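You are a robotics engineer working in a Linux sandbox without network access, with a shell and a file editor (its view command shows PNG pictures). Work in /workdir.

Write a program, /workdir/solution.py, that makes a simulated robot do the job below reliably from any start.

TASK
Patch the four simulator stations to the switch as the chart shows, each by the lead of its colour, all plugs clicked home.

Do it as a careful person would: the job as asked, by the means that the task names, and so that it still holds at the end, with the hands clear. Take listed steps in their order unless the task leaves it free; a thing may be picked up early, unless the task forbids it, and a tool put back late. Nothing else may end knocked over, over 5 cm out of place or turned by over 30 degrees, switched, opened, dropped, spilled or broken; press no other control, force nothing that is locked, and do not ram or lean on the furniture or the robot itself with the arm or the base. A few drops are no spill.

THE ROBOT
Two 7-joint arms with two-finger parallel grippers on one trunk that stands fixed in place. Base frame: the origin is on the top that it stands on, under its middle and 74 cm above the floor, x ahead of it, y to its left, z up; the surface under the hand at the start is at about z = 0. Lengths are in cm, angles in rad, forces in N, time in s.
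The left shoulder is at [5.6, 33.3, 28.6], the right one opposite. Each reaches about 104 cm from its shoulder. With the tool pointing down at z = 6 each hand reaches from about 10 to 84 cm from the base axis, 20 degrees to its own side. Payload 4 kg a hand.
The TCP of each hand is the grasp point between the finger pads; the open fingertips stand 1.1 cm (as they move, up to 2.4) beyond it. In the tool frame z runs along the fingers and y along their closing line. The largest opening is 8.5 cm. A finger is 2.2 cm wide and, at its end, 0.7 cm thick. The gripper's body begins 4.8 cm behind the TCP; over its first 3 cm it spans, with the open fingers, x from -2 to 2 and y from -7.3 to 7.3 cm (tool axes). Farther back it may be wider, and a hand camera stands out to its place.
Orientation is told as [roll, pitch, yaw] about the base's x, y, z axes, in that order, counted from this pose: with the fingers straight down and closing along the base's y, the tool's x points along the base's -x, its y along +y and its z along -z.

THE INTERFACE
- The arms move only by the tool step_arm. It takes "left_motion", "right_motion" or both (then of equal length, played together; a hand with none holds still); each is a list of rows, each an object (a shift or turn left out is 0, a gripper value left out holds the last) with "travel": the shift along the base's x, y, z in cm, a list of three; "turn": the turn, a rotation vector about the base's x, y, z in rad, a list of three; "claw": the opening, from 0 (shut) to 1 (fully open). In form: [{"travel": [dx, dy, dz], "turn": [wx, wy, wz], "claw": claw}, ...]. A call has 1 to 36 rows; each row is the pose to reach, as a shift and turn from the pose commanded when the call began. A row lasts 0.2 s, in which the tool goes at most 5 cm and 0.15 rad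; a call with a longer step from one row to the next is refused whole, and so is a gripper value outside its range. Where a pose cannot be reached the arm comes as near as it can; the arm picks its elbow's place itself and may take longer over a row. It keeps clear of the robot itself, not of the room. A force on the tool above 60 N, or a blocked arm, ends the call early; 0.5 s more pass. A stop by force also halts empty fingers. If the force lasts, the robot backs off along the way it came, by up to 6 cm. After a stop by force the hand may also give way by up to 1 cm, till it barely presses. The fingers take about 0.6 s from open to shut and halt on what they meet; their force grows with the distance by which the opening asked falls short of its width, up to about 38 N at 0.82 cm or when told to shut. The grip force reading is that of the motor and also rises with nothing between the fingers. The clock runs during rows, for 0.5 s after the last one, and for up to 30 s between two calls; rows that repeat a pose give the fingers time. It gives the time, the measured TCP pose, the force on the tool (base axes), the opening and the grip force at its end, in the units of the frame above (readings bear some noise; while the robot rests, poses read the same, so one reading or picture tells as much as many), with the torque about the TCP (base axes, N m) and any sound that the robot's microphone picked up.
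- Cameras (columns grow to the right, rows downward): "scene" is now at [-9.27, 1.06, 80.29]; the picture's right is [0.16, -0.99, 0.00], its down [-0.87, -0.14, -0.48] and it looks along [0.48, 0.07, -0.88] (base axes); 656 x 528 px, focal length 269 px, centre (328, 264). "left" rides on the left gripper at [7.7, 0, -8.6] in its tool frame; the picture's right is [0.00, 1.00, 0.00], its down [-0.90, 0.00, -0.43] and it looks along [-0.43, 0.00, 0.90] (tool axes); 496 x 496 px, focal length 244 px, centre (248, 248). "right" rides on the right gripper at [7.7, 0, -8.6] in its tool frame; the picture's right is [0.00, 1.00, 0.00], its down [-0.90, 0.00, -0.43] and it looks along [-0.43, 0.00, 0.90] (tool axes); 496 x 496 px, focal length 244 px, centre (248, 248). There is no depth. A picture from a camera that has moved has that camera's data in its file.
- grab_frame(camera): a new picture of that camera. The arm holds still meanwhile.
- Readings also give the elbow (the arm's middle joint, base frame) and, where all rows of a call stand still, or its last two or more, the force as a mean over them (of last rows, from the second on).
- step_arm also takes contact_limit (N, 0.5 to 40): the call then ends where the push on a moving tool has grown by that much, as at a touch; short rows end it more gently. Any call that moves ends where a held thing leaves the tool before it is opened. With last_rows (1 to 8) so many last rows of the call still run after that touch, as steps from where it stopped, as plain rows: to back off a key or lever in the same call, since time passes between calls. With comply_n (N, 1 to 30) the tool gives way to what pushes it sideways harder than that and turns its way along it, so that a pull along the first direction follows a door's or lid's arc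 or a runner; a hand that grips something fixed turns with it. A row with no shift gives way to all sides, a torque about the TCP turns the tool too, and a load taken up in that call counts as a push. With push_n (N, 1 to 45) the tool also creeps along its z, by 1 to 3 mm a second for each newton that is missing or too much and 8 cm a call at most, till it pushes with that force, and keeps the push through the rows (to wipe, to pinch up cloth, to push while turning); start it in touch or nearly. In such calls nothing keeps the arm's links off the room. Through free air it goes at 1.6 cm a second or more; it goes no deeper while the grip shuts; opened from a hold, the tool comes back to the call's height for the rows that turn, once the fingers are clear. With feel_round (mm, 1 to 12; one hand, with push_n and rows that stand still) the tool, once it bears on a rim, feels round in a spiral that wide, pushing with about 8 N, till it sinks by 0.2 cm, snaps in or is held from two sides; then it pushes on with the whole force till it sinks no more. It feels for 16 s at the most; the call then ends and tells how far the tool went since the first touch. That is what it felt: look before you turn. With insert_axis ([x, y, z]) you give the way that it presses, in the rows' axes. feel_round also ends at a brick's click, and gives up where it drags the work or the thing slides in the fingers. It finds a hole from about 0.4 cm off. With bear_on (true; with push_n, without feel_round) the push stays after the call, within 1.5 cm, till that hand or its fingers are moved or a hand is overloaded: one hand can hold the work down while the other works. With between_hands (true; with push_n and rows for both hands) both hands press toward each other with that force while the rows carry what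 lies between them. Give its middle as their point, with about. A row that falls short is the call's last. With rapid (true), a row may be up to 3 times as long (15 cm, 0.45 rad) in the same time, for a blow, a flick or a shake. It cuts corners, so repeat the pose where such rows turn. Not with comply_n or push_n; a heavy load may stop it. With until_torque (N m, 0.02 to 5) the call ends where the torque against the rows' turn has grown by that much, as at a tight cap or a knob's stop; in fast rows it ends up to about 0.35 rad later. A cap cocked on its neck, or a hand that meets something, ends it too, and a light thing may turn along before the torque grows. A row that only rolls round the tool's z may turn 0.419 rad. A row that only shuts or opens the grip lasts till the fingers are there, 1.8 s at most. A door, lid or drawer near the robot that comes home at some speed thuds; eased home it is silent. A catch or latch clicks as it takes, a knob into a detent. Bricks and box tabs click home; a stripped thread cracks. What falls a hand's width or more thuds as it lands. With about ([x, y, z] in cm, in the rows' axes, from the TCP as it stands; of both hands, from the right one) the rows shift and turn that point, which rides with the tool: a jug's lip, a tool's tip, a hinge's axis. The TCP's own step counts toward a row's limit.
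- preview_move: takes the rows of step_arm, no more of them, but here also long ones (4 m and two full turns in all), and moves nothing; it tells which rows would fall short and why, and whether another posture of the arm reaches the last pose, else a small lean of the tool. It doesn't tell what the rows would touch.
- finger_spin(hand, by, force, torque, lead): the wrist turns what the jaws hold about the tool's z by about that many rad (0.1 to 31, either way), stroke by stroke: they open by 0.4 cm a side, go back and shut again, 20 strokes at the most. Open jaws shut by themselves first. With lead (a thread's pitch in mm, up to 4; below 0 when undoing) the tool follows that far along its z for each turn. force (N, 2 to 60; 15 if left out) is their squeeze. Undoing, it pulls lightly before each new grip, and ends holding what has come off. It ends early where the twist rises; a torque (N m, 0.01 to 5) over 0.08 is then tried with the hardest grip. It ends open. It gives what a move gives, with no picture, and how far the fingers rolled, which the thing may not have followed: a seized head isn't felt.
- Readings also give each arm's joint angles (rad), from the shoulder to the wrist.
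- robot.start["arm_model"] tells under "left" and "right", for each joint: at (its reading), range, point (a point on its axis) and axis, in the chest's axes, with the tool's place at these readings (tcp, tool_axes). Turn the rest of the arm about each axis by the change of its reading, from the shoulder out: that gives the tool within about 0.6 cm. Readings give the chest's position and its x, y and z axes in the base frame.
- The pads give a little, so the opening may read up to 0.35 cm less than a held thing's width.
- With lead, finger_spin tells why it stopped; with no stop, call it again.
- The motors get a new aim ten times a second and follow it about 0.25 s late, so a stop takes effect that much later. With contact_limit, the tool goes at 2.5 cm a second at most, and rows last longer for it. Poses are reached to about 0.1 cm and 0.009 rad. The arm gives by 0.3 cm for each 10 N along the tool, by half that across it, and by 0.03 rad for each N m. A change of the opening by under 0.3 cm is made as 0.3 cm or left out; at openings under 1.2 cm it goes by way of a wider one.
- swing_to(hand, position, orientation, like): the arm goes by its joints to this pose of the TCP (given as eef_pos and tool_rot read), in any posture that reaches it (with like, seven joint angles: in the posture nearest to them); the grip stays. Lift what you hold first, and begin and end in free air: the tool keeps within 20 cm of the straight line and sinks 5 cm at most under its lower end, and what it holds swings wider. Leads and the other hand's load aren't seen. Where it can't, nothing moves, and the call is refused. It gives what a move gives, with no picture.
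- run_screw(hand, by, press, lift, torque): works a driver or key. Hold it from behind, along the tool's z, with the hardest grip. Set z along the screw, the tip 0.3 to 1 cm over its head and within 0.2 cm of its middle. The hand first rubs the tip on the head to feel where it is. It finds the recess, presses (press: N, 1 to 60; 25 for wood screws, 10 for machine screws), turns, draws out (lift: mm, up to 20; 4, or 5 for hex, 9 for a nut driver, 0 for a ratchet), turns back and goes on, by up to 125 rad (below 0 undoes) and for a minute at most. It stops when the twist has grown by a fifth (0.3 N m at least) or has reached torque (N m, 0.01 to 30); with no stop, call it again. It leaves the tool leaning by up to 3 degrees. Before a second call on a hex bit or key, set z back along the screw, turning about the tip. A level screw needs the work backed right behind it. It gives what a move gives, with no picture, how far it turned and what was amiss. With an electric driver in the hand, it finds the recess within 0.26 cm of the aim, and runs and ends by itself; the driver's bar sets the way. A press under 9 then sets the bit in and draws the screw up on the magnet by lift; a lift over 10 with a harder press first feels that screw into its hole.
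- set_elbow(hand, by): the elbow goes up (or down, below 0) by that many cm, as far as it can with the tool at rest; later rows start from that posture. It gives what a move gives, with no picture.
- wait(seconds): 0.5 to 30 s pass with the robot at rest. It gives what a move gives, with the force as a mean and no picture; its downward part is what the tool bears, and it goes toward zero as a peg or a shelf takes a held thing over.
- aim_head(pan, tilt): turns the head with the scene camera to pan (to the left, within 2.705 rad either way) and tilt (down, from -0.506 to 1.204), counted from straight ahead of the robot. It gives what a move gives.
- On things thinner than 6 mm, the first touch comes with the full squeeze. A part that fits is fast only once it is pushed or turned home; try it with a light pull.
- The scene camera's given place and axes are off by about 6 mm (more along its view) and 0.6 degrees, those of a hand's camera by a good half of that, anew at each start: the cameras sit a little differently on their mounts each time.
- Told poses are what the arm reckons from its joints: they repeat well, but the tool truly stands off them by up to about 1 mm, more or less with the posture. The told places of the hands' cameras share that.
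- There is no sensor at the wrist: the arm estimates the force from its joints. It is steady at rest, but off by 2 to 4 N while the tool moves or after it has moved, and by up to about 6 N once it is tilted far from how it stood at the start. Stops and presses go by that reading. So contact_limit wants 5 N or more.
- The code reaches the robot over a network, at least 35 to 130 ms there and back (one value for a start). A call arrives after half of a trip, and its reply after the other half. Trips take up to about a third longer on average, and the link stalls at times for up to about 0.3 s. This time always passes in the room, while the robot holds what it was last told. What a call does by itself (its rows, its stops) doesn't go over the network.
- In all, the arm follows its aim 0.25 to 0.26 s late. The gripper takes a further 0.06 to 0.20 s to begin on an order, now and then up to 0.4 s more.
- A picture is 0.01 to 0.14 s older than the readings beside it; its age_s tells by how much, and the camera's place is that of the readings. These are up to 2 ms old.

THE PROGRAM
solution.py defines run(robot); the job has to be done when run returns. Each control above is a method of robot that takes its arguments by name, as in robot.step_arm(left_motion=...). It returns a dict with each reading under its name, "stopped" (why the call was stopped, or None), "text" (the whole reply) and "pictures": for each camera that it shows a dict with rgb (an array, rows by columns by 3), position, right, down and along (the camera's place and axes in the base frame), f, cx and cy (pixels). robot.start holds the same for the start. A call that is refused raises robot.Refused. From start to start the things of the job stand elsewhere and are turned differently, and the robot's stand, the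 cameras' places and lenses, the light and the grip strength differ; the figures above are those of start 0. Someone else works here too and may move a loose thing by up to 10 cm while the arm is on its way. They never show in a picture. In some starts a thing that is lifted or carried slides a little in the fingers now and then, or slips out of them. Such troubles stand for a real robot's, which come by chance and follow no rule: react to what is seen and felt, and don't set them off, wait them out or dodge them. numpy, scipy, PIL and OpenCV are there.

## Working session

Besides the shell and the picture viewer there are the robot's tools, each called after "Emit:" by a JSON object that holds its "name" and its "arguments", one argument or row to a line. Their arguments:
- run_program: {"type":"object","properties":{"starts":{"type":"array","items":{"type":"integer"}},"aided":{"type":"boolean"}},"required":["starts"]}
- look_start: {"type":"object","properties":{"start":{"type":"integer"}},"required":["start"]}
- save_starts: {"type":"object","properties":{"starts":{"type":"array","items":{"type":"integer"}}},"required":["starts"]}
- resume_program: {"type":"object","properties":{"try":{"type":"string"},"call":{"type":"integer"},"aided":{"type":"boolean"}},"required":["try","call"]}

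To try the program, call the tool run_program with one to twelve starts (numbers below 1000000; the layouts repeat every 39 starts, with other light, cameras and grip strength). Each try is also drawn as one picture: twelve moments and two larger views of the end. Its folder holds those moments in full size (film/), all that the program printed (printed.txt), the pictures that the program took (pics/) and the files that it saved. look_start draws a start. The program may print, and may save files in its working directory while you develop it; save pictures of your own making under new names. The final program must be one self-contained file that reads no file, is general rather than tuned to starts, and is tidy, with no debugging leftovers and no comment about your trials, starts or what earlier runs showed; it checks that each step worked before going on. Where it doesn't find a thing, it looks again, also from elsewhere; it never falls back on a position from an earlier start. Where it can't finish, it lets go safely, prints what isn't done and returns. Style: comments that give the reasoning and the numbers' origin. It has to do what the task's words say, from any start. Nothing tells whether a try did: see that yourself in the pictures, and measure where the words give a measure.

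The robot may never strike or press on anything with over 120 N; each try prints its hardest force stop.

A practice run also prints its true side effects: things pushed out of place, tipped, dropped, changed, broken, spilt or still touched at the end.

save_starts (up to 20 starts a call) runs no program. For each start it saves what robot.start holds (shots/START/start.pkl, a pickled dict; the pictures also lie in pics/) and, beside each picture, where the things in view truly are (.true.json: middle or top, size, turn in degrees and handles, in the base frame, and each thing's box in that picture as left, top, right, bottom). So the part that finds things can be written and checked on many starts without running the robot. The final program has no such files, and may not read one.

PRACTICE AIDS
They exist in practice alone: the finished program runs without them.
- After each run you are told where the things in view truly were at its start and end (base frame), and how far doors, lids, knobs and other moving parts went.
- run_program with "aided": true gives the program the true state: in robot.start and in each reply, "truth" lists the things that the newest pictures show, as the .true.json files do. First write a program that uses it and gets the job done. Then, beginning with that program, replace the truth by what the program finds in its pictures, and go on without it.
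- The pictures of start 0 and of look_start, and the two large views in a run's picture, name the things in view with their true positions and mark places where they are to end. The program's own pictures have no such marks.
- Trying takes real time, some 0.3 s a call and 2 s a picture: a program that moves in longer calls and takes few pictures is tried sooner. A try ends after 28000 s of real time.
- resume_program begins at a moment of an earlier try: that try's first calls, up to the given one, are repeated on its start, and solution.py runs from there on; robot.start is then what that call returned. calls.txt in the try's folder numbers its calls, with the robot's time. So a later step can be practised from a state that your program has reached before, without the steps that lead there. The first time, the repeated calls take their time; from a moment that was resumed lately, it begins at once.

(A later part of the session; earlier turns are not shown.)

```bash
cd /workdir; cat src/i_job.py
```

```text
# Leeways for fit_plug: the bench fixes a lying plug's height, roll and pitch; the fingers fix nearly all.
ON_BENCH = np.array([2.0, 2.0, 0.05, 0.02, 0.01, 1.0])
IN_HAND = np.array([0.3, 0.05, 0.03, 0.02, 0.01, 0.03])
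QUARTER_ROLL = pose([0, 0, 0], turn(np.pi / 2 * X))

Choice = namedtuple("Choice", "cost arm plug route")


class Patcher(Bench):
    """The job: one plug after the other from the bench into its port."""

    def __init__(self, robot):
        super().__init__(robot)
        self.patches = {}           # colour: its two ports
        self.last_seen = {}         # colour: where its loose plugs were
        self.felt = None            # a loose plug's pose with its wide side as the fingers have felt it
        self.attempts = []          # (arm, lean) of the grips tried since the last progress
        self.held = None            # the held plug's frame in the tool's

    def able_arms(self):
        return [arm for arm in (self.arm, self.other(self.arm)) if arm.rail is not None]

    def open_ports(self, colour):
        return [port for port in self.patches[colour] if port not in self.filled]

    # ---- finding a lead's plugs

    def is_seated(self, plug):
        middles = port_points(self.rail)[list(self.filled)] + BOOT_HALF[0] * Z
        return (np.linalg.norm(middles - plug[:3, 3], axis=1) < 1.2).any()

    def look_for(self, colour):
        """The lead's loose plugs and the views that show them; first where they were, then all round."""
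        targets = [placed(self.rail, place) for place in
                   ((-10, -4, 0), (-8, -20, 0), (-8, 14, 0), (3, -14, 3), (3, 6, 3), (-20, -4, 0))]
        if colour in self.last_seen:
            targets.insert(0, self.last_seen[colour])
        for target in targets:
            for self.arm in self.able_arms():
                views = self.look_at(self.arm, target)
                if len(views) > 1:
                    break
            plugs = [fit.pose for fit in find_plugs(views, colour, self.is_open) if not self.is_seated(fit.pose)]
            if plugs:
                plugs = [self.settled(colour, plug, views) for plug in plugs[:len(self.open_ports(colour))]]
                self.last_seen[colour] = np.mean([plug[:3, 3] for plug in plugs], 0)
                return plugs, views
        raise Setback(f"no loose {colour} plug was found")

    def was_felt(self, plug):
        return (self.felt is not None and np.linalg.norm(self.felt[:3, 3] - plug[:3, 3]) < 1.5
                and self.felt[:3, 0] @ plug[:3, 0] > 0.85)

    def settled(self, colour, plug, views):
        """A plug that is nearly flat on the bench is flat on it, on its wide or on its narrow face."""
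        nose = unit(plug[:3, 0] * [1, 1, 0] + 1e-9)
        flat = [(plug_pose([*plug[:2, 3], BOOT_HALF[2]], nose, Z), ON_BENCH),
                (plug_pose([*plug[:2, 3], BOOT_HALF[1]], nose, np.cross(nose, Z)), ON_BENCH[[0, 2, 1, 3, 5, 4]])]
        if self.was_felt(plug):
            flat = [flat[int(abs(self.felt[2, 1]) > abs(self.felt[2, 2]))]]
        if plug[2, 3] < 1.3 and abs(plug[2, 0]) < 0.4:
            free = fit_plug(views, colour, plug, rounds=1)
            fits = [fit for guess, leeway in flat for fit in [fit_plug(views, colour, guess, leeway)] if fit]
            # The free fit always matches a little better, as it also fits the pictures' faults.
            if free and fits and min(fit.misfit for fit in fits) < free.misfit + 0.04:
                return min(fits, key=lambda fit: fit.misfit).pose
        return plug

    def look_again(self, colour, plug, views):
        """A new picture joins the views; the plug must still be where they have it."""
        views.append(self.arm.picture())
        fit = fit_plug(views, colour, plug)
        if fit is None or fit.misfit > 0.35 or np.linalg.norm(fit.pose[:3, 3] - plug[:3, 3]) > 1.5:
            raise Setback(f"the {colour} plug is not where it was")
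        return self.settled(colour, fit.pose, views)

    # ---- choosing what to do with them

    def planner(self, arm):
        return RoutePlanner(self.room(arm, PARKED), arm.joints)

    def port_costs(self, colour, plug):
        """The nearer port comes first: that way the lead's other end is dragged least."""
        ports = self.open_ports(colour)
        far = np.linalg.norm(port_points(self.rail)[ports] - plug[:3, 3], axis=1)
        return dict(zip(ports, 0.15 * (far - far.min())))

    def way_to_port(self, colour, plugs, leans=PLUGGING_LEANS, limit=np.inf):
        """The best Choice that takes one of the plugs into a port; or None."""
        depths = [(self.rail[:3, 3] - plug[:3, 3]) @ self.rail[:3, 0] for plug in plugs]
        # A plug close before the boxes goes first, or its own cord would drag it against them.
        options = [(2.5 * (arm is not self.arm) + 6 * (min(depths) < min(depth, 9.5)) + 0.3 * rank
                    + 2.5 * self.attempts.count((arm, lean)), arm, plug, lean)
                   for arm in self.able_arms() for plug, depth in zip(plugs, depths) for rank, lean in enumerate(leans)]
        best = None
        for cost, arm, plug, lean in sorted(options, key=lambda option: option[0]):
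            if cost + 2.5 > (best.cost if best else limit):         # no route costs much less than 2.5
                break
            doubt = 0.0 if self.was_felt(plug) else 2.0
            route = self.planner(arm).to_port(plug, lean, self.port_costs(colour, plug), doubt)
            if route and cost + route.cost < (best.cost if best else limit):
                best = Choice(cost + route.cost, arm, plug, route)
        return best

    def free_spots(self, colour, plug, plugs, views):
        """Places and directions to lay a plug down in, the best first.

        A bent cord flings a released plug round, so it should trail straight behind it.
        """
        places = [placed(self.rail, [x, y, BOOT_HALF[2]]) for x in np.arange(-8, -30, -3.5)
                  for y in np.arange(RAIL_RIGHT - 2, RAIL_LEFT + 1, 3.5)]
        places = np.array([place for place in places
                           if place[0] > 12 and all(np.linalg.norm(place - other[:3, 3]) > 4 for other in plugs)])
        angles = np.arange(16) * np.pi / 8
        spots = plug_pose(places[:, None], np.c_[np.cos(angles), np.sin(angles), 0 * angles], Z).reshape(-1, 4, 4)
        outline = np.array([(x, y, -0.4) for x in np.arange(-3, 3.1, 0.75) for y in np.arange(-2.25, 2.3, 0.75)])
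        points = outline @ np.swapaxes(spots[:, :3, :3], 1, 2) + spots[:, None, :3, 3]
        # A cord on the bench shows at the same place in all views; one in the air doesn't.
        bare, seen = False, False
        for view in views:
            others = np.max([image for name, image in view.colours.items() if name != colour], 0) > COLOURED
            sees = view.sample(points, view.unhidden) > 0
            bare |= sees & (view.sample(points, cv2.dilate(np.uint8(others), np.ones((7, 7)))) == 0)
            seen |= sees
        pull = (spots[:, :3, 3] - (plug[:3, 3] - 10 * plug[:3, 0]))[:, :2]
        bend = np.arccos(np.clip((unit(pull) * spots[:, :2, 0]).sum(1), -1, 1))
        shift = np.linalg.norm(spots[:, :2, 3] - plug[:2, 3], axis=1)
        costs = (6.0 * (seen & ~bare).any(1) + 2.0 * (~seen).mean(1) + 5 * bend + 0.15 * shift
                 + 0.5 * np.maximum(10 - np.linalg.norm(pull, axis=1), 0))
        usable = gap_to_boxes(self.rail, points).min(1) > 2.5                       # off the rail's base plate
        for port in set(self.patches[colour]) & set(self.filled):
            anchor = port_points(self.rail)[port]
            usable &= np.linalg.norm(spots[:, :3, 3] - 4 * spots[:, :3, 0] - anchor, axis=1) < TETHER - 7
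        return spots[usable][np.argsort(costs[usable])]

    def way_to_spot(self, colour, plugs, views):
        """A Choice that lays a plug where it can be taken to its port from; or None."""
        for arm, plug in product(self.able_arms(), plugs):
            planner = self.planner(arm)
            leans = sorted(CARRYING_LEANS, key=lambda lean: self.attempts.count((arm, lean)))
            lifts = list(islice(((lean, *lift) for lean in leans for lift in [planner.lift(plug, lean)] if lift), 3))
            routes = (next(filter(None, (planner.to_spot(frame, chains, lean, spot) for lean, frame, chains in lifts)), None)
                      for spot in self.free_spots(colour, plug, plugs, views)[:80 if lifts else 0])
            for route in islice(filter(None, routes), 20):
                lying = route.goal @ np.linalg.inv(route.frame) @ plug
                if self.way_to_port(colour, [lying], PLUGGING_LEANS[:3], 12):
                    return Choice(route.cost, arm, plug, route)
        return None

    # ---- handling a plug

    def can_carry(self, grasp, route):
        """The robot's own verdict on the way from the grasp to the route's goal."""
        above, goal = raised(grasp, route.frame), grasp_pose(route.goal, route.lean)
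        ending = [raised(goal, route.goal), goal] if route.port is None else list(docking_way(goal, route.run_in))
        return self.arm.can_follow([grasp, above] + carry(above, ending[0], route.way) + ending[1:])

    def grip(self, colour, plug, route, views):
        """Come down over the plug, looking twice on the way, and close on it; gives the grip's frame."""
        arm, grasp = self.arm, grasp_pose(route.frame, route.lean)
        self.travel(arm, route.posture, raised(grasp, route.frame))
        if not self.can_carry(grasp, route):
            raise Setback(f"the {arm.side} arm can't follow the route for the {colour} plug")
        plug = self.look_again(colour, plug, views)
        arm.move([shifted(grasp_pose(followed(route.frame, plug), route.lean), 2.2 * Z)], contact_limit=SNAG_FORCE)
        frame = followed(route.frame, self.look_again(colour, plug, views))
        grasp = grasp_pose(frame, route.lean)
        if arm.feels_something([shifted(grasp, 1.5 * Z), grasp], 10):
            raise Setback(f"the fingers met something over the {colour} plug")
        arm.set_opening(0.0)
        if arm.opening < 0.9:
            raise Setback(f"the fingers missed the {colour} boot")
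        # The fingers have centred the plug and turned it parallel to them.
        held = np.linalg.inv(arm.tool) @ frame
        nose = unit(held[:3, 0] * [1, 0, 1])
        self.held = plug_pose(held[:3, 3] * [1, 0, 1], nose, np.cross(nose, Y * np.sign(held[1, 1])))
        arm.trail = [arm.tool]
        return arm.tool @ self.held

    def check_hold(self, colour):
        """See the plug in the fingers, and follow it if it has slid a little."""
        arm = self.arm
        fit = arm.opening > 1.0 and fit_plug([arm.picture()], colour, arm.tool @ self.held, IN_HAND)
        if not fit or fit.misfit > 0.35:
            raise Setback(f"the {colour} plug has slipped")
        self.held = np.linalg.inv(arm.tool) @ fit.pose

    def lay_down(self, colour, frame, route):
        arm, goal = self.arm, off_bench(route.goal @ np.linalg.inv(self.held))
        above = raised(arm.tool, frame)
        arm.move([above] + carry(above, raised(goal, route.goal), route.way), contact_limit=SNAG_FORCE)
        if arm.opening < 0.9:
            raise Setback(f"the {colour} plug has slipped")
        arm.feels_something([goal], 8)
        self.held, self.last_seen[colour] = None, route.goal[:3, 3]
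        self.let_go()

    def onward_route(self, colour, frame, route):
        """The opening tells across which side the plug is held; the route is planned anew for that."""
        arm = self.arm
        if not 2 * BOOT_HALF[2] - 0.12 < arm.opening < 2 * BOOT_HALF[1] + 0.07:
            raise Setback(f"the fingers closed to {arm.opening:.2f} cm, not squarely on the {colour} boot")
        wide_grip = arm.opening > BOOT_HALF[1] + BOOT_HALF[2]
        self.felt = frame if wide_grip else frame @ QUARTER_ROLL
        for port in sorted(self.open_ports(colour), key=lambda port: port != route.port):
            onward = self.planner(arm).onward(arm.tool, frame, route.lean, port, wide_grip)
            if onward and self.can_carry(arm.tool, onward):
                self.felt = None
                return onward
        raise Setback(f"as it is held, the {colour} plug can't reach a port")

    def push_home(self, colour, route):
        """Feel for the port, wider each time, and push till the latch clicks."""
        arm = self.arm
        for spiral, force in ((4, 32), (7, 38), (7, 38)):       # the latch takes at a little over 20 N
            self.check_hold(colour)
            front, over, seated, _ = docking_way(route.goal @ np.linalg.inv(self.held), route.run_in)
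            arm.move([over], contact_limit=SNAG_FORCE)
            reply = arm.play([{"travel": [0, 0, 0]}] * 5, push_n=force, feel_round=spiral, insert_axis=[0, 0, -1])
            if "snap" in reply["text"].split("heard")[-1] and arm.is_at(seated, 0.9, 0.3):
                return
            arm.move([shifted(arm.tool, (over[2, 3] - arm.tool[2, 3]) * Z), front], contact_limit=SNAG_FORCE)
        raise Setback(f"the {colour} plug did not click home")

    def plug_in(self, colour, frame, route):
        arm, route = self.arm, self.onward_route(colour, frame, route)
        arm.move([raised(arm.tool, frame)], contact_limit=SNAG_FORCE)
        self.check_hold(colour)
        front = docking_way(route.goal @ np.linalg.inv(self.held), route.run_in)[0]
        arm.move(carry(arm.tool, front, route.way), contact_limit=SNAG_FORCE)
        self.push_home(colour, route)
        self.filled[route.port], self.held, self.attempts = colour, None, []
        arm.set_opening(GRIP_OPENING)
        arm.move([shifted(arm.tool, -4.5 * arm.tool[:3, 2])], contact_limit=SNAG_FORCE)
        self.back_away(arm, [-5 * X + 8 * Z, -8 * X + 6 * Z, 8 * Z, -6 * X, 4 * Z])

    def let_go(self):
        """Take a held plug back the way it came, open, and rise."""
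        arm, held, self.held = self.arm, self.held, None
        try:
            if held is not None and arm.opening > 0.9 and len(arm.trail) > 1:
                start, *rest = arm.trail
                way_back = [tool for tool in rest[::-1] if tool[2, 3] > start[2, 3] + 1.2]
                if not arm.feels_something(way_back + [shifted(start, 1.2 * Z)], SNAG_FORCE + 5):
                    arm.feels_something([start], 8)
        except Setback as setback:
            print(setback)
        try:
            arm.set_opening(GRIP_OPENING)
            if arm.tool[2, 3] < 14:
                self.back_away(arm, [8 * Z, -7 * arm.tool[:3, 2], -6 * X + 3 * Z, 4 * Z, 2 * Z])
        except Setback as setback:
            print(setback)

    # ---- the whole job

    def advance(self, colour):
        """One step nearer: a plug goes into a port, or to a better place, or the other arm takes over."""
        plugs, views = self.look_for(colour)
        # After two grips in vain, the next two are to lay the plug somewhere else.
        choice = len(self.attempts) % 4 < 2 and self.way_to_port(colour, plugs)
        choice = choice or self.way_to_spot(colour, plugs, views) or self.way_to_port(colour, plugs)
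        if choice is None:
            raise Setback(f"neither arm can take the {colour} plug")
        _, arm, plug, route = choice
        if arm is not self.arm:
            self.arm = arm
            return
        self.attempts.append((arm, route.lean))
        frame = self.grip(colour, plug, route, views)
        if route.port is None:
            self.lay_down(colour, frame, route)
            self.attempts = []
        else:
            self.plug_in(colour, frame, route)

    def measure(self):
        """Each arm measures the ports while they are still open; the first that can also reads the chart."""
        self.find_rail()
        for arm in self.arms:
            arm.set_opening(GRIP_OPENING)
        middle = port_points(self.rail).mean(0)
        for arm in sorted(self.arms, key=lambda arm: np.linalg.norm(arm.linkage.points[1] - middle)):
            try:
                views, self.arm = self.survey(arm), arm
                self.patches = self.patches or self.study_chart(arm, views)
            except Setback as setback:
                print(setback)
        if not self.patches:
            raise Setback("the chart has not been read")

    def patch_all(self):
        self.measure()
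        # Station by station; a lead that gives trouble waits till the others are out of its way.
        for colour in sorted(self.patches, key=lambda name: self.patches[name][1]) * 2:
            self.attempts, self.felt = [], None
            for _ in range(10):
                if self.open_ports(colour):
                    try:
                        self.advance(colour)
                    except Setback as setback:
                        print(setback)
                        self.let_go()

    def stand_clear(self):
        for arm in (self.arm, self.other(self.arm)):
            try:
                self.park(arm)
            except Setback as setback:
                print(setback)


def run(robot):
    patcher = Patcher(robot)
    try:
        patcher.patch_all()
    except Setback as setback:
        print(f"Not done: no lead is patched, as {setback}.")
    if patcher.rail is not None:
        patcher.stand_clear()
    for colour in patcher.patches:
        if patcher.open_ports(colour):
            print(f"Not done: {len(patcher.open_ports(colour))} of the {colour} lead's plugs are not in their ports.")
```

```bash
cd /workdir; cat src/h_bench.py src/g_plug.py
```

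```text
# ---------------------------------------------------------------- the job

class Bench:
    """What is known of the bench, and the moves through free air."""

    def __init__(self, robot):
        self.robot = robot
        self.arms = [Arm(robot, "right"), Arm(robot, "left")]
        self.rail = None
        self.chart = None
        self.filled = {}            # port: colour of the lead that has clicked into it

    def other(self, arm):
        return self.arms[arm is self.arms[0]]

    def room(self, arm, other_joints=None):
        other = self.other(arm)
        chart = chart_face(self.rail, 6.5, 0.0) if self.chart is None else self.chart       # cautious until measured
        return Room(self.rail if arm.rail is None else arm.rail, chart, self.filled, arm.linkage,
                    other.linkage, other.joints if other_joints is None else other_joints)

    def travel(self, arm, posture, goal=None):
        way = self.room(arm).swings(arm.joints, posture)
        if way is None:
            raise Setback(f"no free way for the {arm.side} arm")
        arm.swing(way, goal)

    def park(self, arm):
        """Out of the other arm's way, with the wrist left as it is if that is shorter."""
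        if not arm.parked:
            flipped = PARKED * [1, 1, 1, 1, 1, -1, 1] - [0, 0, 0, 0, np.pi, 0, 0]
            options = np.array([PARKED, flipped, flipped + [0, 0, 0, 0, 5.6, 0, 0]])
            options[:, 6] = np.clip(arm.joints[6], -2.6, 2.6)
            self.travel(arm, options[np.argmin(swing_length(arm.joints, options))])
            arm.parked = True

    def best_reach(self, arm, goals, costs):
        """Of the poses, the one best reached high above everything: (cost, posture, pose), or None."""
        room = self.room(arm, PARKED)
        seeds = np.array([arm.joints, [0.3, 0.6, -0.3, 1.6, 0.2, 1.3, 2.0], [0.3, 0.6, -0.3, 1.6, 0.2, 1.3, -1.0]])
        goals, costs = np.repeat(goals, len(seeds), 0), np.repeat(costs, len(seeds))
        q, found = arm.linkage.solve(goals, np.resize(seeds, (len(goals), 7)))
        slack = room.slack(q, aloft=True)
        costs = np.where(found & (slack > 0), costs + swing_length(arm.joints, q) - 0.3 * np.minimum(slack, 3), np.inf)
        best = np.argmin(costs)
        return (costs[best], q[best], goals[best]) if np.isfinite(costs[best]) else None

    def aim(self, arm, target, distance, headings, tilt=(0.0, 0.0)):
        """The best viewpoint on a target; the hand may lean by 20 degrees more to get there."""
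        leans = [(0, 0), (0.35, 0), (-0.35, 0), (0, 0.35), (0, -0.35)]
        goals = [viewing_pose(target, distance, heading, np.add(tilt, lean)) for heading in headings for lean in leans]
        return self.best_reach(arm, np.array(goals), np.tile([0, 1, 1, 1, 1], len(headings)))

    def view_from(self, arm, viewpoint):
        self.park(self.other(arm))
        self.travel(arm, *viewpoint[1:])
        return arm.picture()

    def find_rail(self):
        """The rail's rough place, from the head; if it isn't seen, from other angles."""
        self.rail = glimpse_rail(View(self.robot.start["pictures"]["scene"]))
        for pan in (0.2, 0.7, -0.4):
            if self.rail is None:
                self.robot.aim_head(pan=pan, tilt=1.0)
                self.rail = glimpse_rail(View(self.robot.grab_frame(camera="scene")["pictures"]["scene"]))
        if self.rail is None:
            raise Setback("the switch was not found")

    def survey(self, arm):
        """Measure the rail with this arm's camera, and that camera's mount with it; gives the views."""
        stations, middle, switch = placed(self.rail, [(0, y, BOX_TOP) for y in (-13, -5, 5)])
        for distance in (0, 3, 7):
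            sights = [(middle, 25, (0, 0.2, -0.2)), (stations, 21, (0.75, 0.6)), (switch, 21, (-0.75, -0.6))]
            views = []
            for target, far, headings in sights:
                viewpoint = (self.aim(arm, target, far + distance, headings)
                             or self.aim(arm, middle, far + distance + 4, headings))
                if viewpoint:
                    views.append(self.view_from(arm, viewpoint))
            rail = align_rail(views[0], self.rail) if len(views) > 1 else None
            found = rail is not None and calibrate(views, rail)
            if found:
                arm.mount, arm.rail = found
                self.rail = arm.rail
                return views
        raise Setback(f"the {arm.side} camera could not measure the ports")

    def study_chart(self, arm, views):
        """Where the chart stands, and {colour: its two ports}; more views are added until it is legible."""
        for y, height, far in ((-12, 15, 27), (-2, 15, 27), (-20, 13, 25), (6, 13, 25), (-8, 16, 34), (-8, 10, 24)):
            viewpoint = self.aim(arm, placed(self.rail, [9 + CHART_SLOPE * height, y, height]), far, (0, 0.2, -0.2), (0, -0.4))
            if viewpoint:
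                views = views + [self.view_from(arm, viewpoint)]
                chart = locate_chart(views, arm.rail) if len(views) > 4 else None
                patches = chart is not None and read_chart(chart_rows(views, chart), port_labels(views, arm.rail))
                if patches:
                    self.chart = chart
                    return patches
        raise Setback("the chart could not be read")

    def is_open(self, points, eye):
        """Could a plug be at these points, and be seen there past the boxes?"""
        lines = points[:, None] + unit(eye - points)[:, None] * np.arange(0.5, 14, 0.7)[:, None]
        off_chart = (points - self.chart[:3, 3]) @ self.chart[:3, 2] > 0.35
        return off_chart & (gap_to_boxes(self.rail, lines).min(1) > 0)

    def look_at(self, arm, target, distance=30):
        """Two views of a place, some 15 cm apart."""
        views = []
        for tilt in sorted([(0.24, 0.08), (-0.24, -0.12)], key=lambda tilt: tilt[0] * (arm.tool[1, 3] - target[1])):
            for far in (distance, distance + 7):
                viewpoint = self.aim(arm, target, far, (0, 0.4, -0.4, 0.8, -0.8), tilt)
                if viewpoint:
                    views.append(self.view_from(arm, viewpoint))
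                    break
        return views

    def back_away(self, arm, shifts):
        """Take the first of the straight ways that is free."""
        room = self.room(arm)
        for shift in shifts:
            goal = shifted(arm.tool, shift)
            if room.trace(arm.joints[None], [goal])[1][0] > 0:
                arm.move([goal], contact_limit=SNAG_FORCE)
                return

# ---------------------------------------------------------------- seeing the plugs

def _ring(x, radius):
    return [(x, radius * np.cos(a), radius * np.sin(a)) for a in np.arange(8) * np.pi / 4]


_CORNERS = np.array(list(product((-1, 1), repeat=3)))
# Convex parts of a plug, as points in its frame; the boot's edges are rounded by 2 mm.
BOOT = np.vstack([_CORNERS * (BOOT_HALF - 0.17 * (1 - keep)) for keep in np.eye(3)])
RELIEF = np.array(_ring(-BOOT_HALF[0], 0.52) + _ring(-BOOT_HALF[0] - RELIEF_LENGTH, 0.27))
STUB = np.array(_ring(-BOOT_HALF[0], CORD_RADIUS) + _ring(-BOOT_HALF[0] - 2.0, CORD_RADIUS))
NOSE = _CORNERS * [NOSE_LENGTH / 2, 0.65, 0.4] + (BOOT_HALF[0] + NOSE_LENGTH / 2) * X
COLOURED = 0.12                 # a lead's strength is 0.3 to 0.9, the bench's under 0.05
FREE = np.array([2.0, 2.0, 2.0, 1.0, 1.0, 1.0])         # how far a fit may stray from its guess

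Sighting = namedtuple("Sighting", "pose misfit")


def _inside(view, points, pixels):
    """How far each pixel lies inside the outline of a convex part, in pixels."""
    outline = view.project(points)
    outline = outline[cv2.convexHull(outline.astype(np.float32), returnPoints=False)[:, 0]]
    edges = np.roll(outline, -1, 0) - outline
    normals = unit(np.c_[-edges[:, 1], edges[:, 0]] + 1e-9)
    return (pixels @ normals.T - (outline * normals).sum(1)).min(1)


def _covered(view, plug, pixels):
    """How far each pixel would have the plug's colour; seen from the front, the nose hides some of it."""
    depth = np.max([_inside(view, placed(plug, part), pixels) for part in (BOOT, RELIEF, STUB)], 0)
    if (view.camera[:3, 3] - plug[:3, 3]) @ plug[:3, 0] > BOOT_HALF[0]:
        depth = np.minimum(depth, -_inside(view, placed(plug, NOSE), pixels))
    return 0.5 + 0.5 * np.tanh(depth / max(1.0, view.scale_at(plug[:3, 3]) / 12))


def _evidence(view, colour, plug):
    """Pixels round the plug, how far each has its colour, and their weights; None if it is mostly hidden."""
    scale = view.scale_at(plug[:3, 3])
    stride = int(scale / 12) + 1
    outline = view.project(placed(plug, np.vstack([BOOT, RELIEF])))
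    low, high = np.int_(outline.min(0) - 0.9 * scale), np.int_(outline.max(0) + 0.9 * scale)
    size = np.array(view.rgb.shape[1::-1])
    if (low < -0.9 * scale).any() or (high > size + 0.9 * scale).any():
        return None
    low, high = np.maximum(low, 0), np.minimum(high, size)
    pixels = np.mgrid[low[0]:high[0]:stride, low[1]:high[1]:stride].reshape(2, -1).T
    at = pixels[:, 1], pixels[:, 0]
    strength = view.colours[colour][at]
    own = strength > COLOURED
    others = np.any([image[at] > COLOURED for name, image in view.colours.items() if name != colour], 0)
    known = (view.unhidden[at] > 0) & ~others
    if known[_covered(view, plug, pixels) > 0.5].mean() < 0.5:
        return None
    full = 0.85 * np.percentile(strength[own], 60) if own.any() else 1.0
    return pixels, np.minimum(strength / full, 1), (known | own) * stride / 12


def fit_plug(views, colour, guess, leeway=FREE, rounds=2):
    """The pose whose outline best fills the colour in the views; None if no view shows the place.

    The misfit is the worst view's share of the outline that is wrongly filled or spills over.
    """
    plug = guess

    def misfit(change):
        moved = nudged(guess, change)
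        errors = [weights * (_covered(view, moved, pixels) - filled) for view, pixels, filled, weights in seen]
        return np.r_[np.concatenate(errors), 0.15 * change / leeway]

    change = np.zeros(6)
    for _ in range(rounds):
        seen = [(view, *found) for view in views for found in [_evidence(view, colour, plug)] if found]
        if not seen:
            return None
        change = least_squares(misfit, change + 1e-3, x_scale=0.2, max_nfev=14, ftol=1e-3).x
        plug = nudged(guess, change)
    shares = []
    for view, pixels, filled, weights in seen:
        covered = _covered(view, plug, pixels)
        near = _inside(view, placed(plug, BOOT), pixels) > -0.35 * view.scale_at(plug[:3, 3])
        shares.append((weights * near * np.abs(covered - filled)).sum() / ((weights * near * covered).sum() + 1e-6))
    return Sighting(plug, max(shares))


def _thick_places(views, colour, is_open):
    """Points where all views that can see them show the colour as thick as a boot, the likeliest first."""
    radii = [ndimage.distance_transform_edt(view.colours[colour] > COLOURED).astype(np.float32) for view in views]
    places = []
    for view, radius in zip(views, radii):
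        smooth = ndimage.gaussian_filter(radius, 1.5)
        rows, columns = np.nonzero((smooth == ndimage.maximum_filter(smooth, 9)) & (radius > 2.9))
        for pixel in zip(columns, rows):
            points = view.at_height(np.array(pixel), np.arange(0.3, min(view.camera[2, 3] - 8, 24), 0.15)[:, None])
            votes, voters = 0, 0
            for other, other_radius in zip(views, radii):
                depth = (points - other.camera[:3, 3]) @ other.camera[:3, 2]
                cm = other.sample(points[None], other_radius)[0] * depth / other.focal
                sees = (other.sample(points[None], other.unhidden)[0] > 0) & is_open(points, other.camera[:3, 3])
                votes = votes + sees * np.where((cm > 0.42) & (cm < 1.15), np.minimum(cm, 0.75), -1.0)
                voters = voters + sees
            votes = np.where(voters > 1, votes, 0)
            if len(points) and votes.max() > 1.0:
                places.append((votes.max(), points[votes > votes.max() - 0.03].mean(0)))
    kept = []
    for _, place in sorted(places, key=lambda item: -item[0]):
        if all(np.linalg.norm(place - other) > 1.2 for other in kept):
            kept.append(place)
    return kept


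def _likely_noses(views, colour, place):
    """The nose's two likeliest directions: colour goes on behind the boot, and ends before it."""
    k = np.arange(300) + 0.5
    rise = 1 - k / 150
    noses = np.c_[np.sqrt(1 - rise ** 2)[:, None] * np.c_[np.cos(2.39996 * k), np.sin(2.39996 * k)], rise]
    along, signs = np.array([(-2.6, 1), (-2.1, 1), (-1.6, 1), (0.9, 1), (1.9, -1), (2.4, -1)]).T
    points = place + noses[:, None] * along[:, None]
    scores = sum(np.minimum(view.sample(points, cv2.GaussianBlur(view.colours[colour], (0, 0), 1)), 0.3) @ signs
                 for view in views)
    best = noses[scores.argmax()]
    return best, noses[np.where(noses @ best < 0.7, scores, -np.inf).argmax()]


def find_plugs(views, colour, is_open):
    """The plugs of a colour that two or more views agree on, the surest first.

    is_open(points, eye) tells where a plug could be and be seen from the eye.
    """
    found = []
    for place in _thick_places(views, colour, is_open)[:6]:
        clear = [view for view in views if is_open(place[None], view.camera[:3, 3])[0]]
        guesses = [plug_pose(place, nose, unit(Z + 1e-3 * X - nose[2] * nose)) for nose in _likely_noses(clear, colour, place)]
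        guesses = [pose(place, Rotation.from_matrix(guess[:3, :3]).as_matrix()) for guess in guesses]
        fits = [fit for guess in guesses for fit in [fit_plug(clear, colour, guess, rounds=1)] if fit]
        if fits:
            best = min(fits, key=lambda fit: fit.misfit).pose
            fits = [fit_plug(clear, colour, best @ pose([0, 0, 0], turn(roll * X))) for roll in (0, np.pi / 4)]
            found += sorted(filter(None, fits), key=lambda fit: fit.misfit)[:1]
    kept = []
    for fit in sorted(found, key=lambda fit: fit.misfit):
        if fit.misfit < 0.3 and all(np.linalg.norm(fit.pose[:3, 3] - other.pose[:3, 3]) > 1.1 for other in kept):
            kept.append(fit)
    return kept
```

```bash
cd /workdir; cat src/e_rail.py src/f_chart.py; cat tools/dev_log.py; cat tools/build.sh tools/lg.sh; ls tools runs
```

```text
# ---------------------------------------------------------------- seeing the rail and the chart

PORT_HALF = np.array([0.45, 0.63])          # of a port's dark window: across the row, along it


def plane_grid(frame, forward, leftward, per_cm, height=0.0):
    """Points of a frame's x-y plane as seen from the robot: far rows first, left columns first."""
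    xs = np.arange(forward[1], forward[0] - 1e-6, -1 / per_cm)
    ys = np.arange(leftward[1], leftward[0] - 1e-6, -1 / per_cm)
    return placed(frame, np.stack(np.broadcast_arrays(xs[:, None], ys, height), -1))


def grey(rgb):
    return rgb.astype(np.float32).mean(-1)


def port_points(rail):
    return placed(rail, [(0, y, BOX_TOP) for y in PORT_OFFSETS])


def glimpse_rail(view):
    """The rail to about 2 cm, from afar: a navy block with a row of white boxes on its right."""
    grid = plane_grid(np.eye(4), (15, 70), (-70, 80), 2, BOX_TOP)
    colours = view.sample(grid) / np.median(view.rgb.reshape(-1, 3), 0).clip(1)
    navy = np.clip((colours[..., 2] - colours[..., :2].max(-1)) / (colours.sum(-1) + 0.3), 0, 0.1) * 10
    block = ndimage.uniform_filter(navy, (18, 32))
    beside = np.roll(ndimage.uniform_filter(colours.min(-1), (12, 40)), -44, 1)
    score = block * np.clip(beside, 0, 1)
    best = np.unravel_index(score.argmax(), score.shape)
    if score[best] < 0.25:
        return None
    # The block's front face shows too, so its middle lies about on the row of ports.
    return pose([grid[best][0], grid[best][1] - PORT_OFFSETS[2], 0], np.eye(3))


def _window_edge(half_rows, half_columns, per_cm):
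    """A picture of the distance in cm from a port window's edge, below 0 inside."""
    rows, columns = np.mgrid[-half_rows:half_rows + 1, -half_columns:half_columns + 1] / per_cm
    return np.maximum(np.abs(rows) - PORT_HALF[0], np.abs(columns) - PORT_HALF[1]).astype(np.float32)


def _edges(view, grid, per_cm):
    """Edge strength; glare can make a window lighter than its box, but its edges stay."""
    image = np.log(view.sample(grid, grey(view.rgb)) + 25)
    edges = ndimage.gaussian_gradient_magnitude(image, 0.06 * per_cm)
    return (edges * ndimage.minimum_filter(view.sample(grid, view.unhidden), 7)).astype(np.float32)


def align_rail(view, rail):
    """The rail to a few mm, by the row of dark windows in the white stations; None if that isn't seen."""
    per_cm, reach, rim = 8, 5, 1.5
    pattern = np.tanh(_window_edge(round(rim * per_cm), round(rim * per_cm), per_cm) / 0.25)
    best_score, best = 0.62, None
    for yaw in np.arange(-0.2, 0.21, 0.02):
        turned, scores = rail @ pose([0, 0, 0], turn(yaw * Z)), 0
        for y in PORT_OFFSETS[SWITCH_PORTS:]:
            grid = plane_grid(turned, (-rim - reach, rim + reach), (y - rim - reach, y + rim + reach), per_cm, BOX_TOP)
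            scores += cv2.matchTemplate(view.sample(grid, grey(view.rgb)), pattern, cv2.TM_CCOEFF_NORMED) / STATIONS
        _, score, _, (column, row) = cv2.minMaxLoc(scores)
        if score > best_score:
            best_score, best = score, turned @ pose([reach - row / per_cm, reach - column / per_cm, 0], np.eye(3))
    return best


def spot_ports(view, rail, reach):
    """{port: its middle in the picture} for the open ports seen within reach of where they should be."""
    per_cm, found = 25, {}
    pattern = np.exp(-(_window_edge(20, 24, per_cm) / 0.11) ** 2)
    for port, y in enumerate(PORT_OFFSETS):
        grid = plane_grid(rail, (-0.8 - reach, 0.8 + reach), (y - 0.96 - reach, y + 0.96 + reach), per_cm, BOX_TOP)
        scores = cv2.matchTemplate(_edges(view, grid, per_cm), pattern, cv2.TM_CCOEFF_NORMED)
        _, score, _, (column, row) = cv2.minMaxLoc(scores)
        if score > 0.48:
            top = np.where(scores > score - 0.03, scores - score + 0.03, 0)
            row, column = ndimage.center_of_mass(top)
            found[port] = view.project(placed(rail, [reach - row / per_cm, y + reach - column / per_cm, BOX_TOP]))
    return found


def calibrate(views, rail):
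    """The camera's mount and the rail's pose that explain the ports in all views; None if none does.

    The hand turns between the views, which tells a shifted camera from a shifted rail.
    """
    expected = np.array([0.4, 0.4, 0.4, 0.007, 0.007, 0.007])       # the mounts' stated scatter

    def unpack(x):
        return nudged(np.eye(4), x[:6]), rail @ pose([x[6], x[7], 0], turn(x[8] * Z))

    def misfit(x):
        mount, moved = unpack(x)
        points = port_points(moved)
        pixels = [view.project(points[port], view.told @ mount) - pixel for view, port, pixel in sightings]
        return np.r_[np.ravel(pixels) / 0.5, x[:6] / expected]

    for reach in (1.0, 0.32):
        sightings = [(view, port, pixel) for view in views for port, pixel in spot_ports(view, rail, reach).items()]
        if len(sightings) < 4 * len(views):
            return None
        fit = least_squares(misfit, np.zeros(9), loss="soft_l1", x_scale=np.r_[expected, 0.4, 0.4, 0.01])
        mount, rail = unpack(fit.x)
        for view in views:
            view.camera = view.told @ mount
    return (mount, rail) if np.median(np.abs(fit.fun[:-6])) < 2 else None

# ---------------------------------------------------------------- reading the chart

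# Hues in degrees (middle, half width).  The gaps leave out the orange cloth and the navy switch.
HUES = {"red": (359, 14), "yellow": (48, 12), "green": (138, 30), "purple": (272, 24)}


def colour_strengths(rgb):
    """{colour: picture of how far each pixel lies from grey toward it}, with the colour cast taken out."""
    image = rgb.astype(np.float32)
    samples = image[::4, ::4].reshape(-1, 3)
    # Bench, wall, paper and stations are all neutral, and they fill most of the lighter half.
    light = np.median(samples[samples.min(1) >= np.percentile(samples.min(1), 55)], 0).clip(1)
    hue, saturation, value = np.moveaxis(cv2.cvtColor(image / light, cv2.COLOR_RGB2HSV), -1, 0)
    # Chroma mixes evenly at an edge; in the shade, as between the fingers, it is made up for the lost light.
    chroma = saturation * value * 0.45 / np.clip(value, 0.2, 0.45)
    return {name: chroma * (np.abs((hue - middle + 180) % 360 - 180) < half) * (saturation > 0.16)
            for name, (middle, half) in HUES.items()}


def chart_face(rail, foot, yaw):
    """The chart's frame: x up its slope from the bench, y along it, z out of its face."""
    return rail @ pose([foot, -8.0, 0], turn(yaw * Z) @ turn((np.arctan(CHART_SLOPE) - np.pi / 2) * Y))


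def locate_chart(views, rail):
    """The plane on which the views' prints fall together; None if they do on none."""
    greys = [cv2.GaussianBlur(grey(view.rgb), (0, 0), 1.2) for view in views]

    def agreement(foot, yaw):
        grid = plane_grid(chart_face(rail, foot, yaw), (6, 22), (-13, 13), 3)
        seen = [(view.sample(grid, image), view.sample(grid, view.unhidden) > 0) for view, image in zip(views, greys)]
        pairs = [(a[both], b[both]) for (a, in_a), (b, in_b) in combinations(seen, 2) for both in [in_a & in_b]
                 if both.sum() > 400]
        return np.average([np.corrcoef(a, b)[0, 1] for a, b in pairs], weights=[len(a) for a, _ in pairs]) if pairs else 0

    foot, yaw = 10.0, 0.0
    for feet, yaws in ((np.arange(-5, 5.1, 0.5), (-0.08, 0, 0.08)), (np.arange(-0.6, 0.7, 0.15), np.arange(-0.08, 0.09, 0.016))):
        score, foot, yaw = max((agreement(foot + a, yaw + b), foot + a, yaw + b) for a in feet for b in yaws)
    return chart_face(rail, foot, yaw) if score > 0.7 else None


def lettering(view, grid):
    """The light print on the dark plate in the grid's middle, cut out at a fixed size; None if it is partly hidden."""
    patch = view.sample(grid, grey(view.rgb))
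    seen = view.sample(grid, view.unhidden) > 0
    if seen.mean() < 0.7:
        return None
    dark = patch < np.percentile(patch[seen], (10, 97)).mean()
    labels, _ = ndimage.label(dark & seen)
    rows, columns = labels.shape
    middle = labels[rows // 3:-rows // 3, columns // 4:-columns // 4]
    if not middle.any():
        return None
    plate = np.zeros(labels.shape, np.uint8)
    cv2.fillConvexPoly(plate, cv2.convexHull(cv2.findNonZero(np.uint8(labels == np.bincount(middle[middle > 0]).argmax()))), 1)
    _, marks, boxes, _ = cv2.connectedComponentsWithStats(np.uint8(~dark & ndimage.binary_erosion(plate, iterations=2)))
    # Slivers of the plate's light surround are lower or thinner than letters.
    letters = np.isin(marks, np.flatnonzero((boxes[:, 3] > rows / 8) & (boxes[:, 4] > 1.5 * boxes[:, 3]))[1:])
    if not letters.any() or (ndimage.binary_dilation(letters, iterations=4) & ~seen).any():
        return None
    left, top, width, height = cv2.boundingRect(np.uint8(letters))
    cut = cv2.resize(patch[top:top + height, left:left + width], (64, 16), interpolation=cv2.INTER_AREA)
    cut = cv2.GaussianBlur(cut, (0, 0), 1.0).ravel()
    return unit(cut - cut.mean())


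def port_labels(views, rail):
    """For each port the cut-outs of its digit or its station's name, printed on the box behind it."""
    labels = []
    for port, y in enumerate(PORT_OFFSETS):
        behind, half = ((1.0, 3.35), 1.3) if port < SWITCH_PORTS else ((1.6, 4.2), 2.4)
        grid = plane_grid(rail, behind, (y - half, y + half), 20, BOX_TOP)
        labels.append([cut for view in views for cut in [lettering(view, grid)] if cut is not None])
    return labels


def chart_rows(views, chart):
    """{colour: (cut-outs of the digit left of its stripe, cut-outs of the name right of it)}."""
    grid, rows = plane_grid(chart, (0, 28), (-32, 32), 6), {}
    for view in views:
        for colour, strength in view.colours.items():
            _, _, boxes, _ = cv2.connectedComponentsWithStats(np.uint8(view.sample(grid, strength) > 0.15))
            for left, top, width, height, area in boxes[1:]:
                # A whole stripe is about 17 cm long and level.
                if 14 * 6 < width < 20 * 6 and area > 0.6 * width * height:
                    up, start, end = 28 - (top + height / 2) / 6, 32 - left / 6, 32 - (left + width) / 6
                    for cuts, span in zip(rows.setdefault(colour, ([], [])), ((start, start + 6.5), (end - 15.5, end))):
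                        cut = lettering(view, plane_grid(chart, (up - 2.0, up + 3.0), span, 10))
                        cuts += [] if cut is None else [cut]
    return rows


def read_chart(rows, labels):
    """{colour: (switch port, station port)} by matching print with print; None if any match is in doubt."""
    if len(rows) != STATIONS or not all(labels) or not all(all(row) for row in rows.values()):
        return None
    ports = []
    for side, among in enumerate((range(SWITCH_PORTS), range(SWITCH_PORTS, len(PORT_OFFSETS)))):
        likeness = np.array([[np.max(np.array(row[side]) @ np.array(labels[port]).T) for port in among]
                             for row in rows.values()])
        best, second = np.sort(likeness, 1)[:, :-3:-1].T
        chosen = likeness.argmax(1)
        if len(set(chosen)) < STATIONS or (best < 0.6).any() or (best - second < 0.08).any():
            return None
        ports.append([among[i] for i in chosen])
    return dict(zip(rows, zip(*ports)))

# ---- development logging
import pickle, time, traceback, functools, builtins
_run = run
def run(robot):
    np.set_printoptions(precision=2, suppress=True, linewidth=220)
    LOG, TXT, JL, ST = [], [], [], dict(clock=0, truth=None, n=0)
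    def say(*a): TXT.append('%6.1f #%d v%d ' % (ST['clock'], ST['n'], len(LOG)) + ' '.join(str(x) for x in a))
    G = globals()
    G['print'] = lambda *a: (say('PRINT', *a) if not hasattr(a[0], 'told') else None)
    class Spy:
        Refused = robot.Refused; start = robot.start
        def __getattr__(self, name):
            def call(**k):
                ST['n'] += 1
                r = getattr(robot, name)(**k)
                ST['clock'] = r.get('clock', ST['clock'])
                if r.get('truth') and r.get('pictures'): ST['truth'] = r['truth']
                heard = [l for l in r['text'].split('\n') if 'heard' in l or 'first touch' in l]
                if r.get('stopped') or heard:
                    sides = [s for s in ('left', 'right') if s + '_motion' in k]
                    say('   ', name, {a: b for a, b in k.items() if 'motion' not in a and a not in ('position','orientation','like')}, r.get('stopped'), heard, ['F%s at%s w%.2f' % (np.array(r[s + '_force']), np.array(r[s + '_eef_pos']), r[s + '_gripper_width']) for s in sides])
                    if 'feel_round' in k and ST.get('P') and ST['P'].held is not None:
                        P = ST['P']; P.arm.read(r); say('    SEAT est', np.linalg.solve(P.arm.rail, P.arm.tool @ P.held)[:3, 3] - [0, PORT_OFFSETS[ST['port']], SEATED_HEIGHT])
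                ST['text'] = r['text']; JL.append((ST['n'], name, {s: r.get(s + '_joint angles') for s in ('left', 'right')}))
                if name == 'preview_move' and 'short' in r['text']: say('PREVIEW', r['text'][:260])
                return r
            return call
    def truths(colour):
        return [(np.array(t['centre']), round(t['yaw']), t['tilt'], t['foot_top_z'][1]) for t in ST['truth'] or [] if t['name'] == colour + ' network plug']
    def near(c, p): return sorted(truths(c), key=lambda t: np.linalg.norm(t[0] - p))[:1]
    def ps(P): return '%s nose%s roll%.0f' % (P[:3, 3], P[:3, 0], np.degrees(np.arctan2(P[2, 1], P[2, 2])))
    def hs(H): 
        G = np.linalg.inv(H); return 'tip%s lean%.1f' % (G[:3, 3] + FINGER_REACH * G[:3, 2], np.degrees(np.arctan2(-G[2, 2], G[0, 2])))
    def wrap(owner, name, show, before=None):
        if not isinstance(owner, dict) and not hasattr(owner, name): return
        f = getattr(owner, name) if not isinstance(owner, dict) else owner[name]
        def g(*a, **k):
            t = time.process_time()
            if before: before(*a)
            try: r = f(*a, **k)
            except Setback as e:
                if not hasattr(e, 'told'): say('SETBACK in', name, ':', e, [l for l in ST['text'].split('\n') if 'short' in l] if 'short' in str(e) else '', mis()); e.told = 1
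                raise
            m = show(r, *a) if show else None
            if m: say(name, m, '(%.1fs)' % (time.process_time() - t))
            return r
        if isinstance(owner, dict): owner[name] = g
        else: setattr(owner, name, g)
    wrap(Arm, 'picture', lambda v, arm: LOG.append((arm.side, dict(rgb=v.rgb, told=v.told, camera=v.camera, focal=v.focal, centre=v.centre, tool=v.tool, opening=v.opening, truth=[t for t in ST['truth'] or [] if 'plug' in t['name']], note=None))))
    wrap(G, 'fit_plug', lambda r, *a: ST.update(fit=r))
    def mis(): return 'mis %.2f' % ST['fit'].misfit if ST.get('fit') else 'nofit'
    def cs(C):
        if not C: return 'none'
        r = C.route
        return '%s plug%s port %s lean %.0f roll %.2f cost %.1f %s way%s' % (C.arm.side, C.plug[:2, 3].round(), r.port, np.degrees(r.lean), r.frame[2, 1], C.cost, ps(r.goal) if r.port is None else r.goal[:2, 2].round(), r.way)
    wrap(Patcher, '__init__', lambda r, s, *a: ST.update(P=s))
    wrap(Patcher, 'survey', lambda r, s, arm: '%s %s' % (arm.side, arm.rail[:2, 3]))
    wrap(Patcher, 'study_chart', lambda r, *a: str(r))
    wrap(Patcher, 'look_for', lambda r, s, c, *a: '%s %s %s T%s' % (c, s.arm.side, [ps(p) for p in r[0]], [t for t in truths(c) if not 6.5 < t[0][2] < 6.95]))
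    wrap(Patcher, 'way_to_port', lambda r, *a: cs(r) if len(a) == 3 else None); wrap(Patcher, 'way_to_spot', lambda r, *a: cs(r))
    wrap(Patcher, 'look_again', lambda r, s, c, *a: LOG[-1][1].update(note=('near', c, r)) or ps(r) + ' ' + mis())
    wrap(Patcher, 'grip', lambda r, s, c, *a: 'w %.2f %s' % (s.arm.opening, hs(s.held)))
    wrap(Patcher, 'onward_route', lambda r, *a: 'port %d seat%s run %s way%s' % (r.port, r.goal[:2, 2].round(), r.run_in, r.way))
    wrap(Patcher, 'check_hold', lambda r, s, c, *a: LOG[-1][1].update(note=('held', c, s.arm.tool @ s.held)) or '%s %s at %s T%s' % (hs(s.held), mis(), placed(s.arm.tool @ s.held, [.65, 0, 0]), near(c, s.arm.tool[:3, 3])))
    wrap(Patcher, 'push_home', lambda r, s, c, R: 'DONE %s %d' % (c, R.port), lambda s, c, R: ST.update(port=R.port))
    wrap(Patcher, 'lay_down', lambda r, *a: 'laid')
    for name in G.get('EXTRA_WRAPS', []): wrap(Patcher, name, lambda r, *a: 'ok ' + str(r)[:150])
    for name in ('advance', 'let_go', 'plug_in'): wrap(Patcher, name, None)
    try: _run(Spy())
    except Exception: say('CRASH', traceback.format_exc()); builtins.print(TXT[-1][-600:])
    finally:
        P = ST.get('P')
        say('END filled', sorted(P.filled) if P else None, 'setbacks', sum('SETBACK' in l for l in TXT)); builtins.print(TXT[-1])
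        pickle.dump(JL, open('joints.pkl', 'wb'))
        open('log.txt', 'w').write('\n'.join(TXT) + '\n')
        pickle.dump(LOG, open('views.pkl', 'wb'))
#!/bin/bash
# build.sh [extra dev file appended]
cd /workdir; cat src/[a-z]_*.py > lib.py; cp lib.py solution.py
if [ -n "$1" ]; then cat "$1" >> solution.py; fi
python -m py_compile solution.py
#!/bin/bash
# lg.sh RUN [regex] [width]
grep -E '^ *[0-9]+\.[0-9] #' /workdir/runs/$1/log.txt | grep -E "${2:-.}" | sed -e 's/array//g; s/; the commanded pose is now the measured one//; s/stopped in row//; s/ the right tool went since the first touch//; s/it sank and bears again, or is held from two sides/sank/; s/{.push_n[^}]*}/FEEL/; s/; the commanded pose now lies[^[]*//; s/the force on the tool changed by as much as was asked/TOUCH/; s/  */ /g; s/ (0\.[0-9]s)$//' | cut -c1-${3:-260}
runs:
003_start0
004_start0
005_start0
006_start0
007_start0
008_start0
009_start1
009_start13
009_start18
009_start31
010_start1
010_start13
010_start18
010_start31
011_start1
011_start13
012_start13
013_start0
013_start1
013_start13
013_start18
014_start13
015_start13
016_start0
016_start1
016_start13
016_start18
016_start2
016_start3
017_start3

tools:
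base.py
build.sh
dbg.py
dev_gather.py
dev_log.py
dev_x.py
fitik.py
geo.py
ins.py
ins2.py
kin.py
lg.sh
mont.py
show.py
sv.py
t10.py
t11.py
t12.py
t13.py
t14.py
t15.py
t16.py
t17.py
t18.py
t19.py
t2.py
t20.py
t21.py
t3.py
t4.py
t5.py
t6.py
t7.py
t8.py
t9.py
test_plan.py
vw.py
x1.py
x_head.py
```

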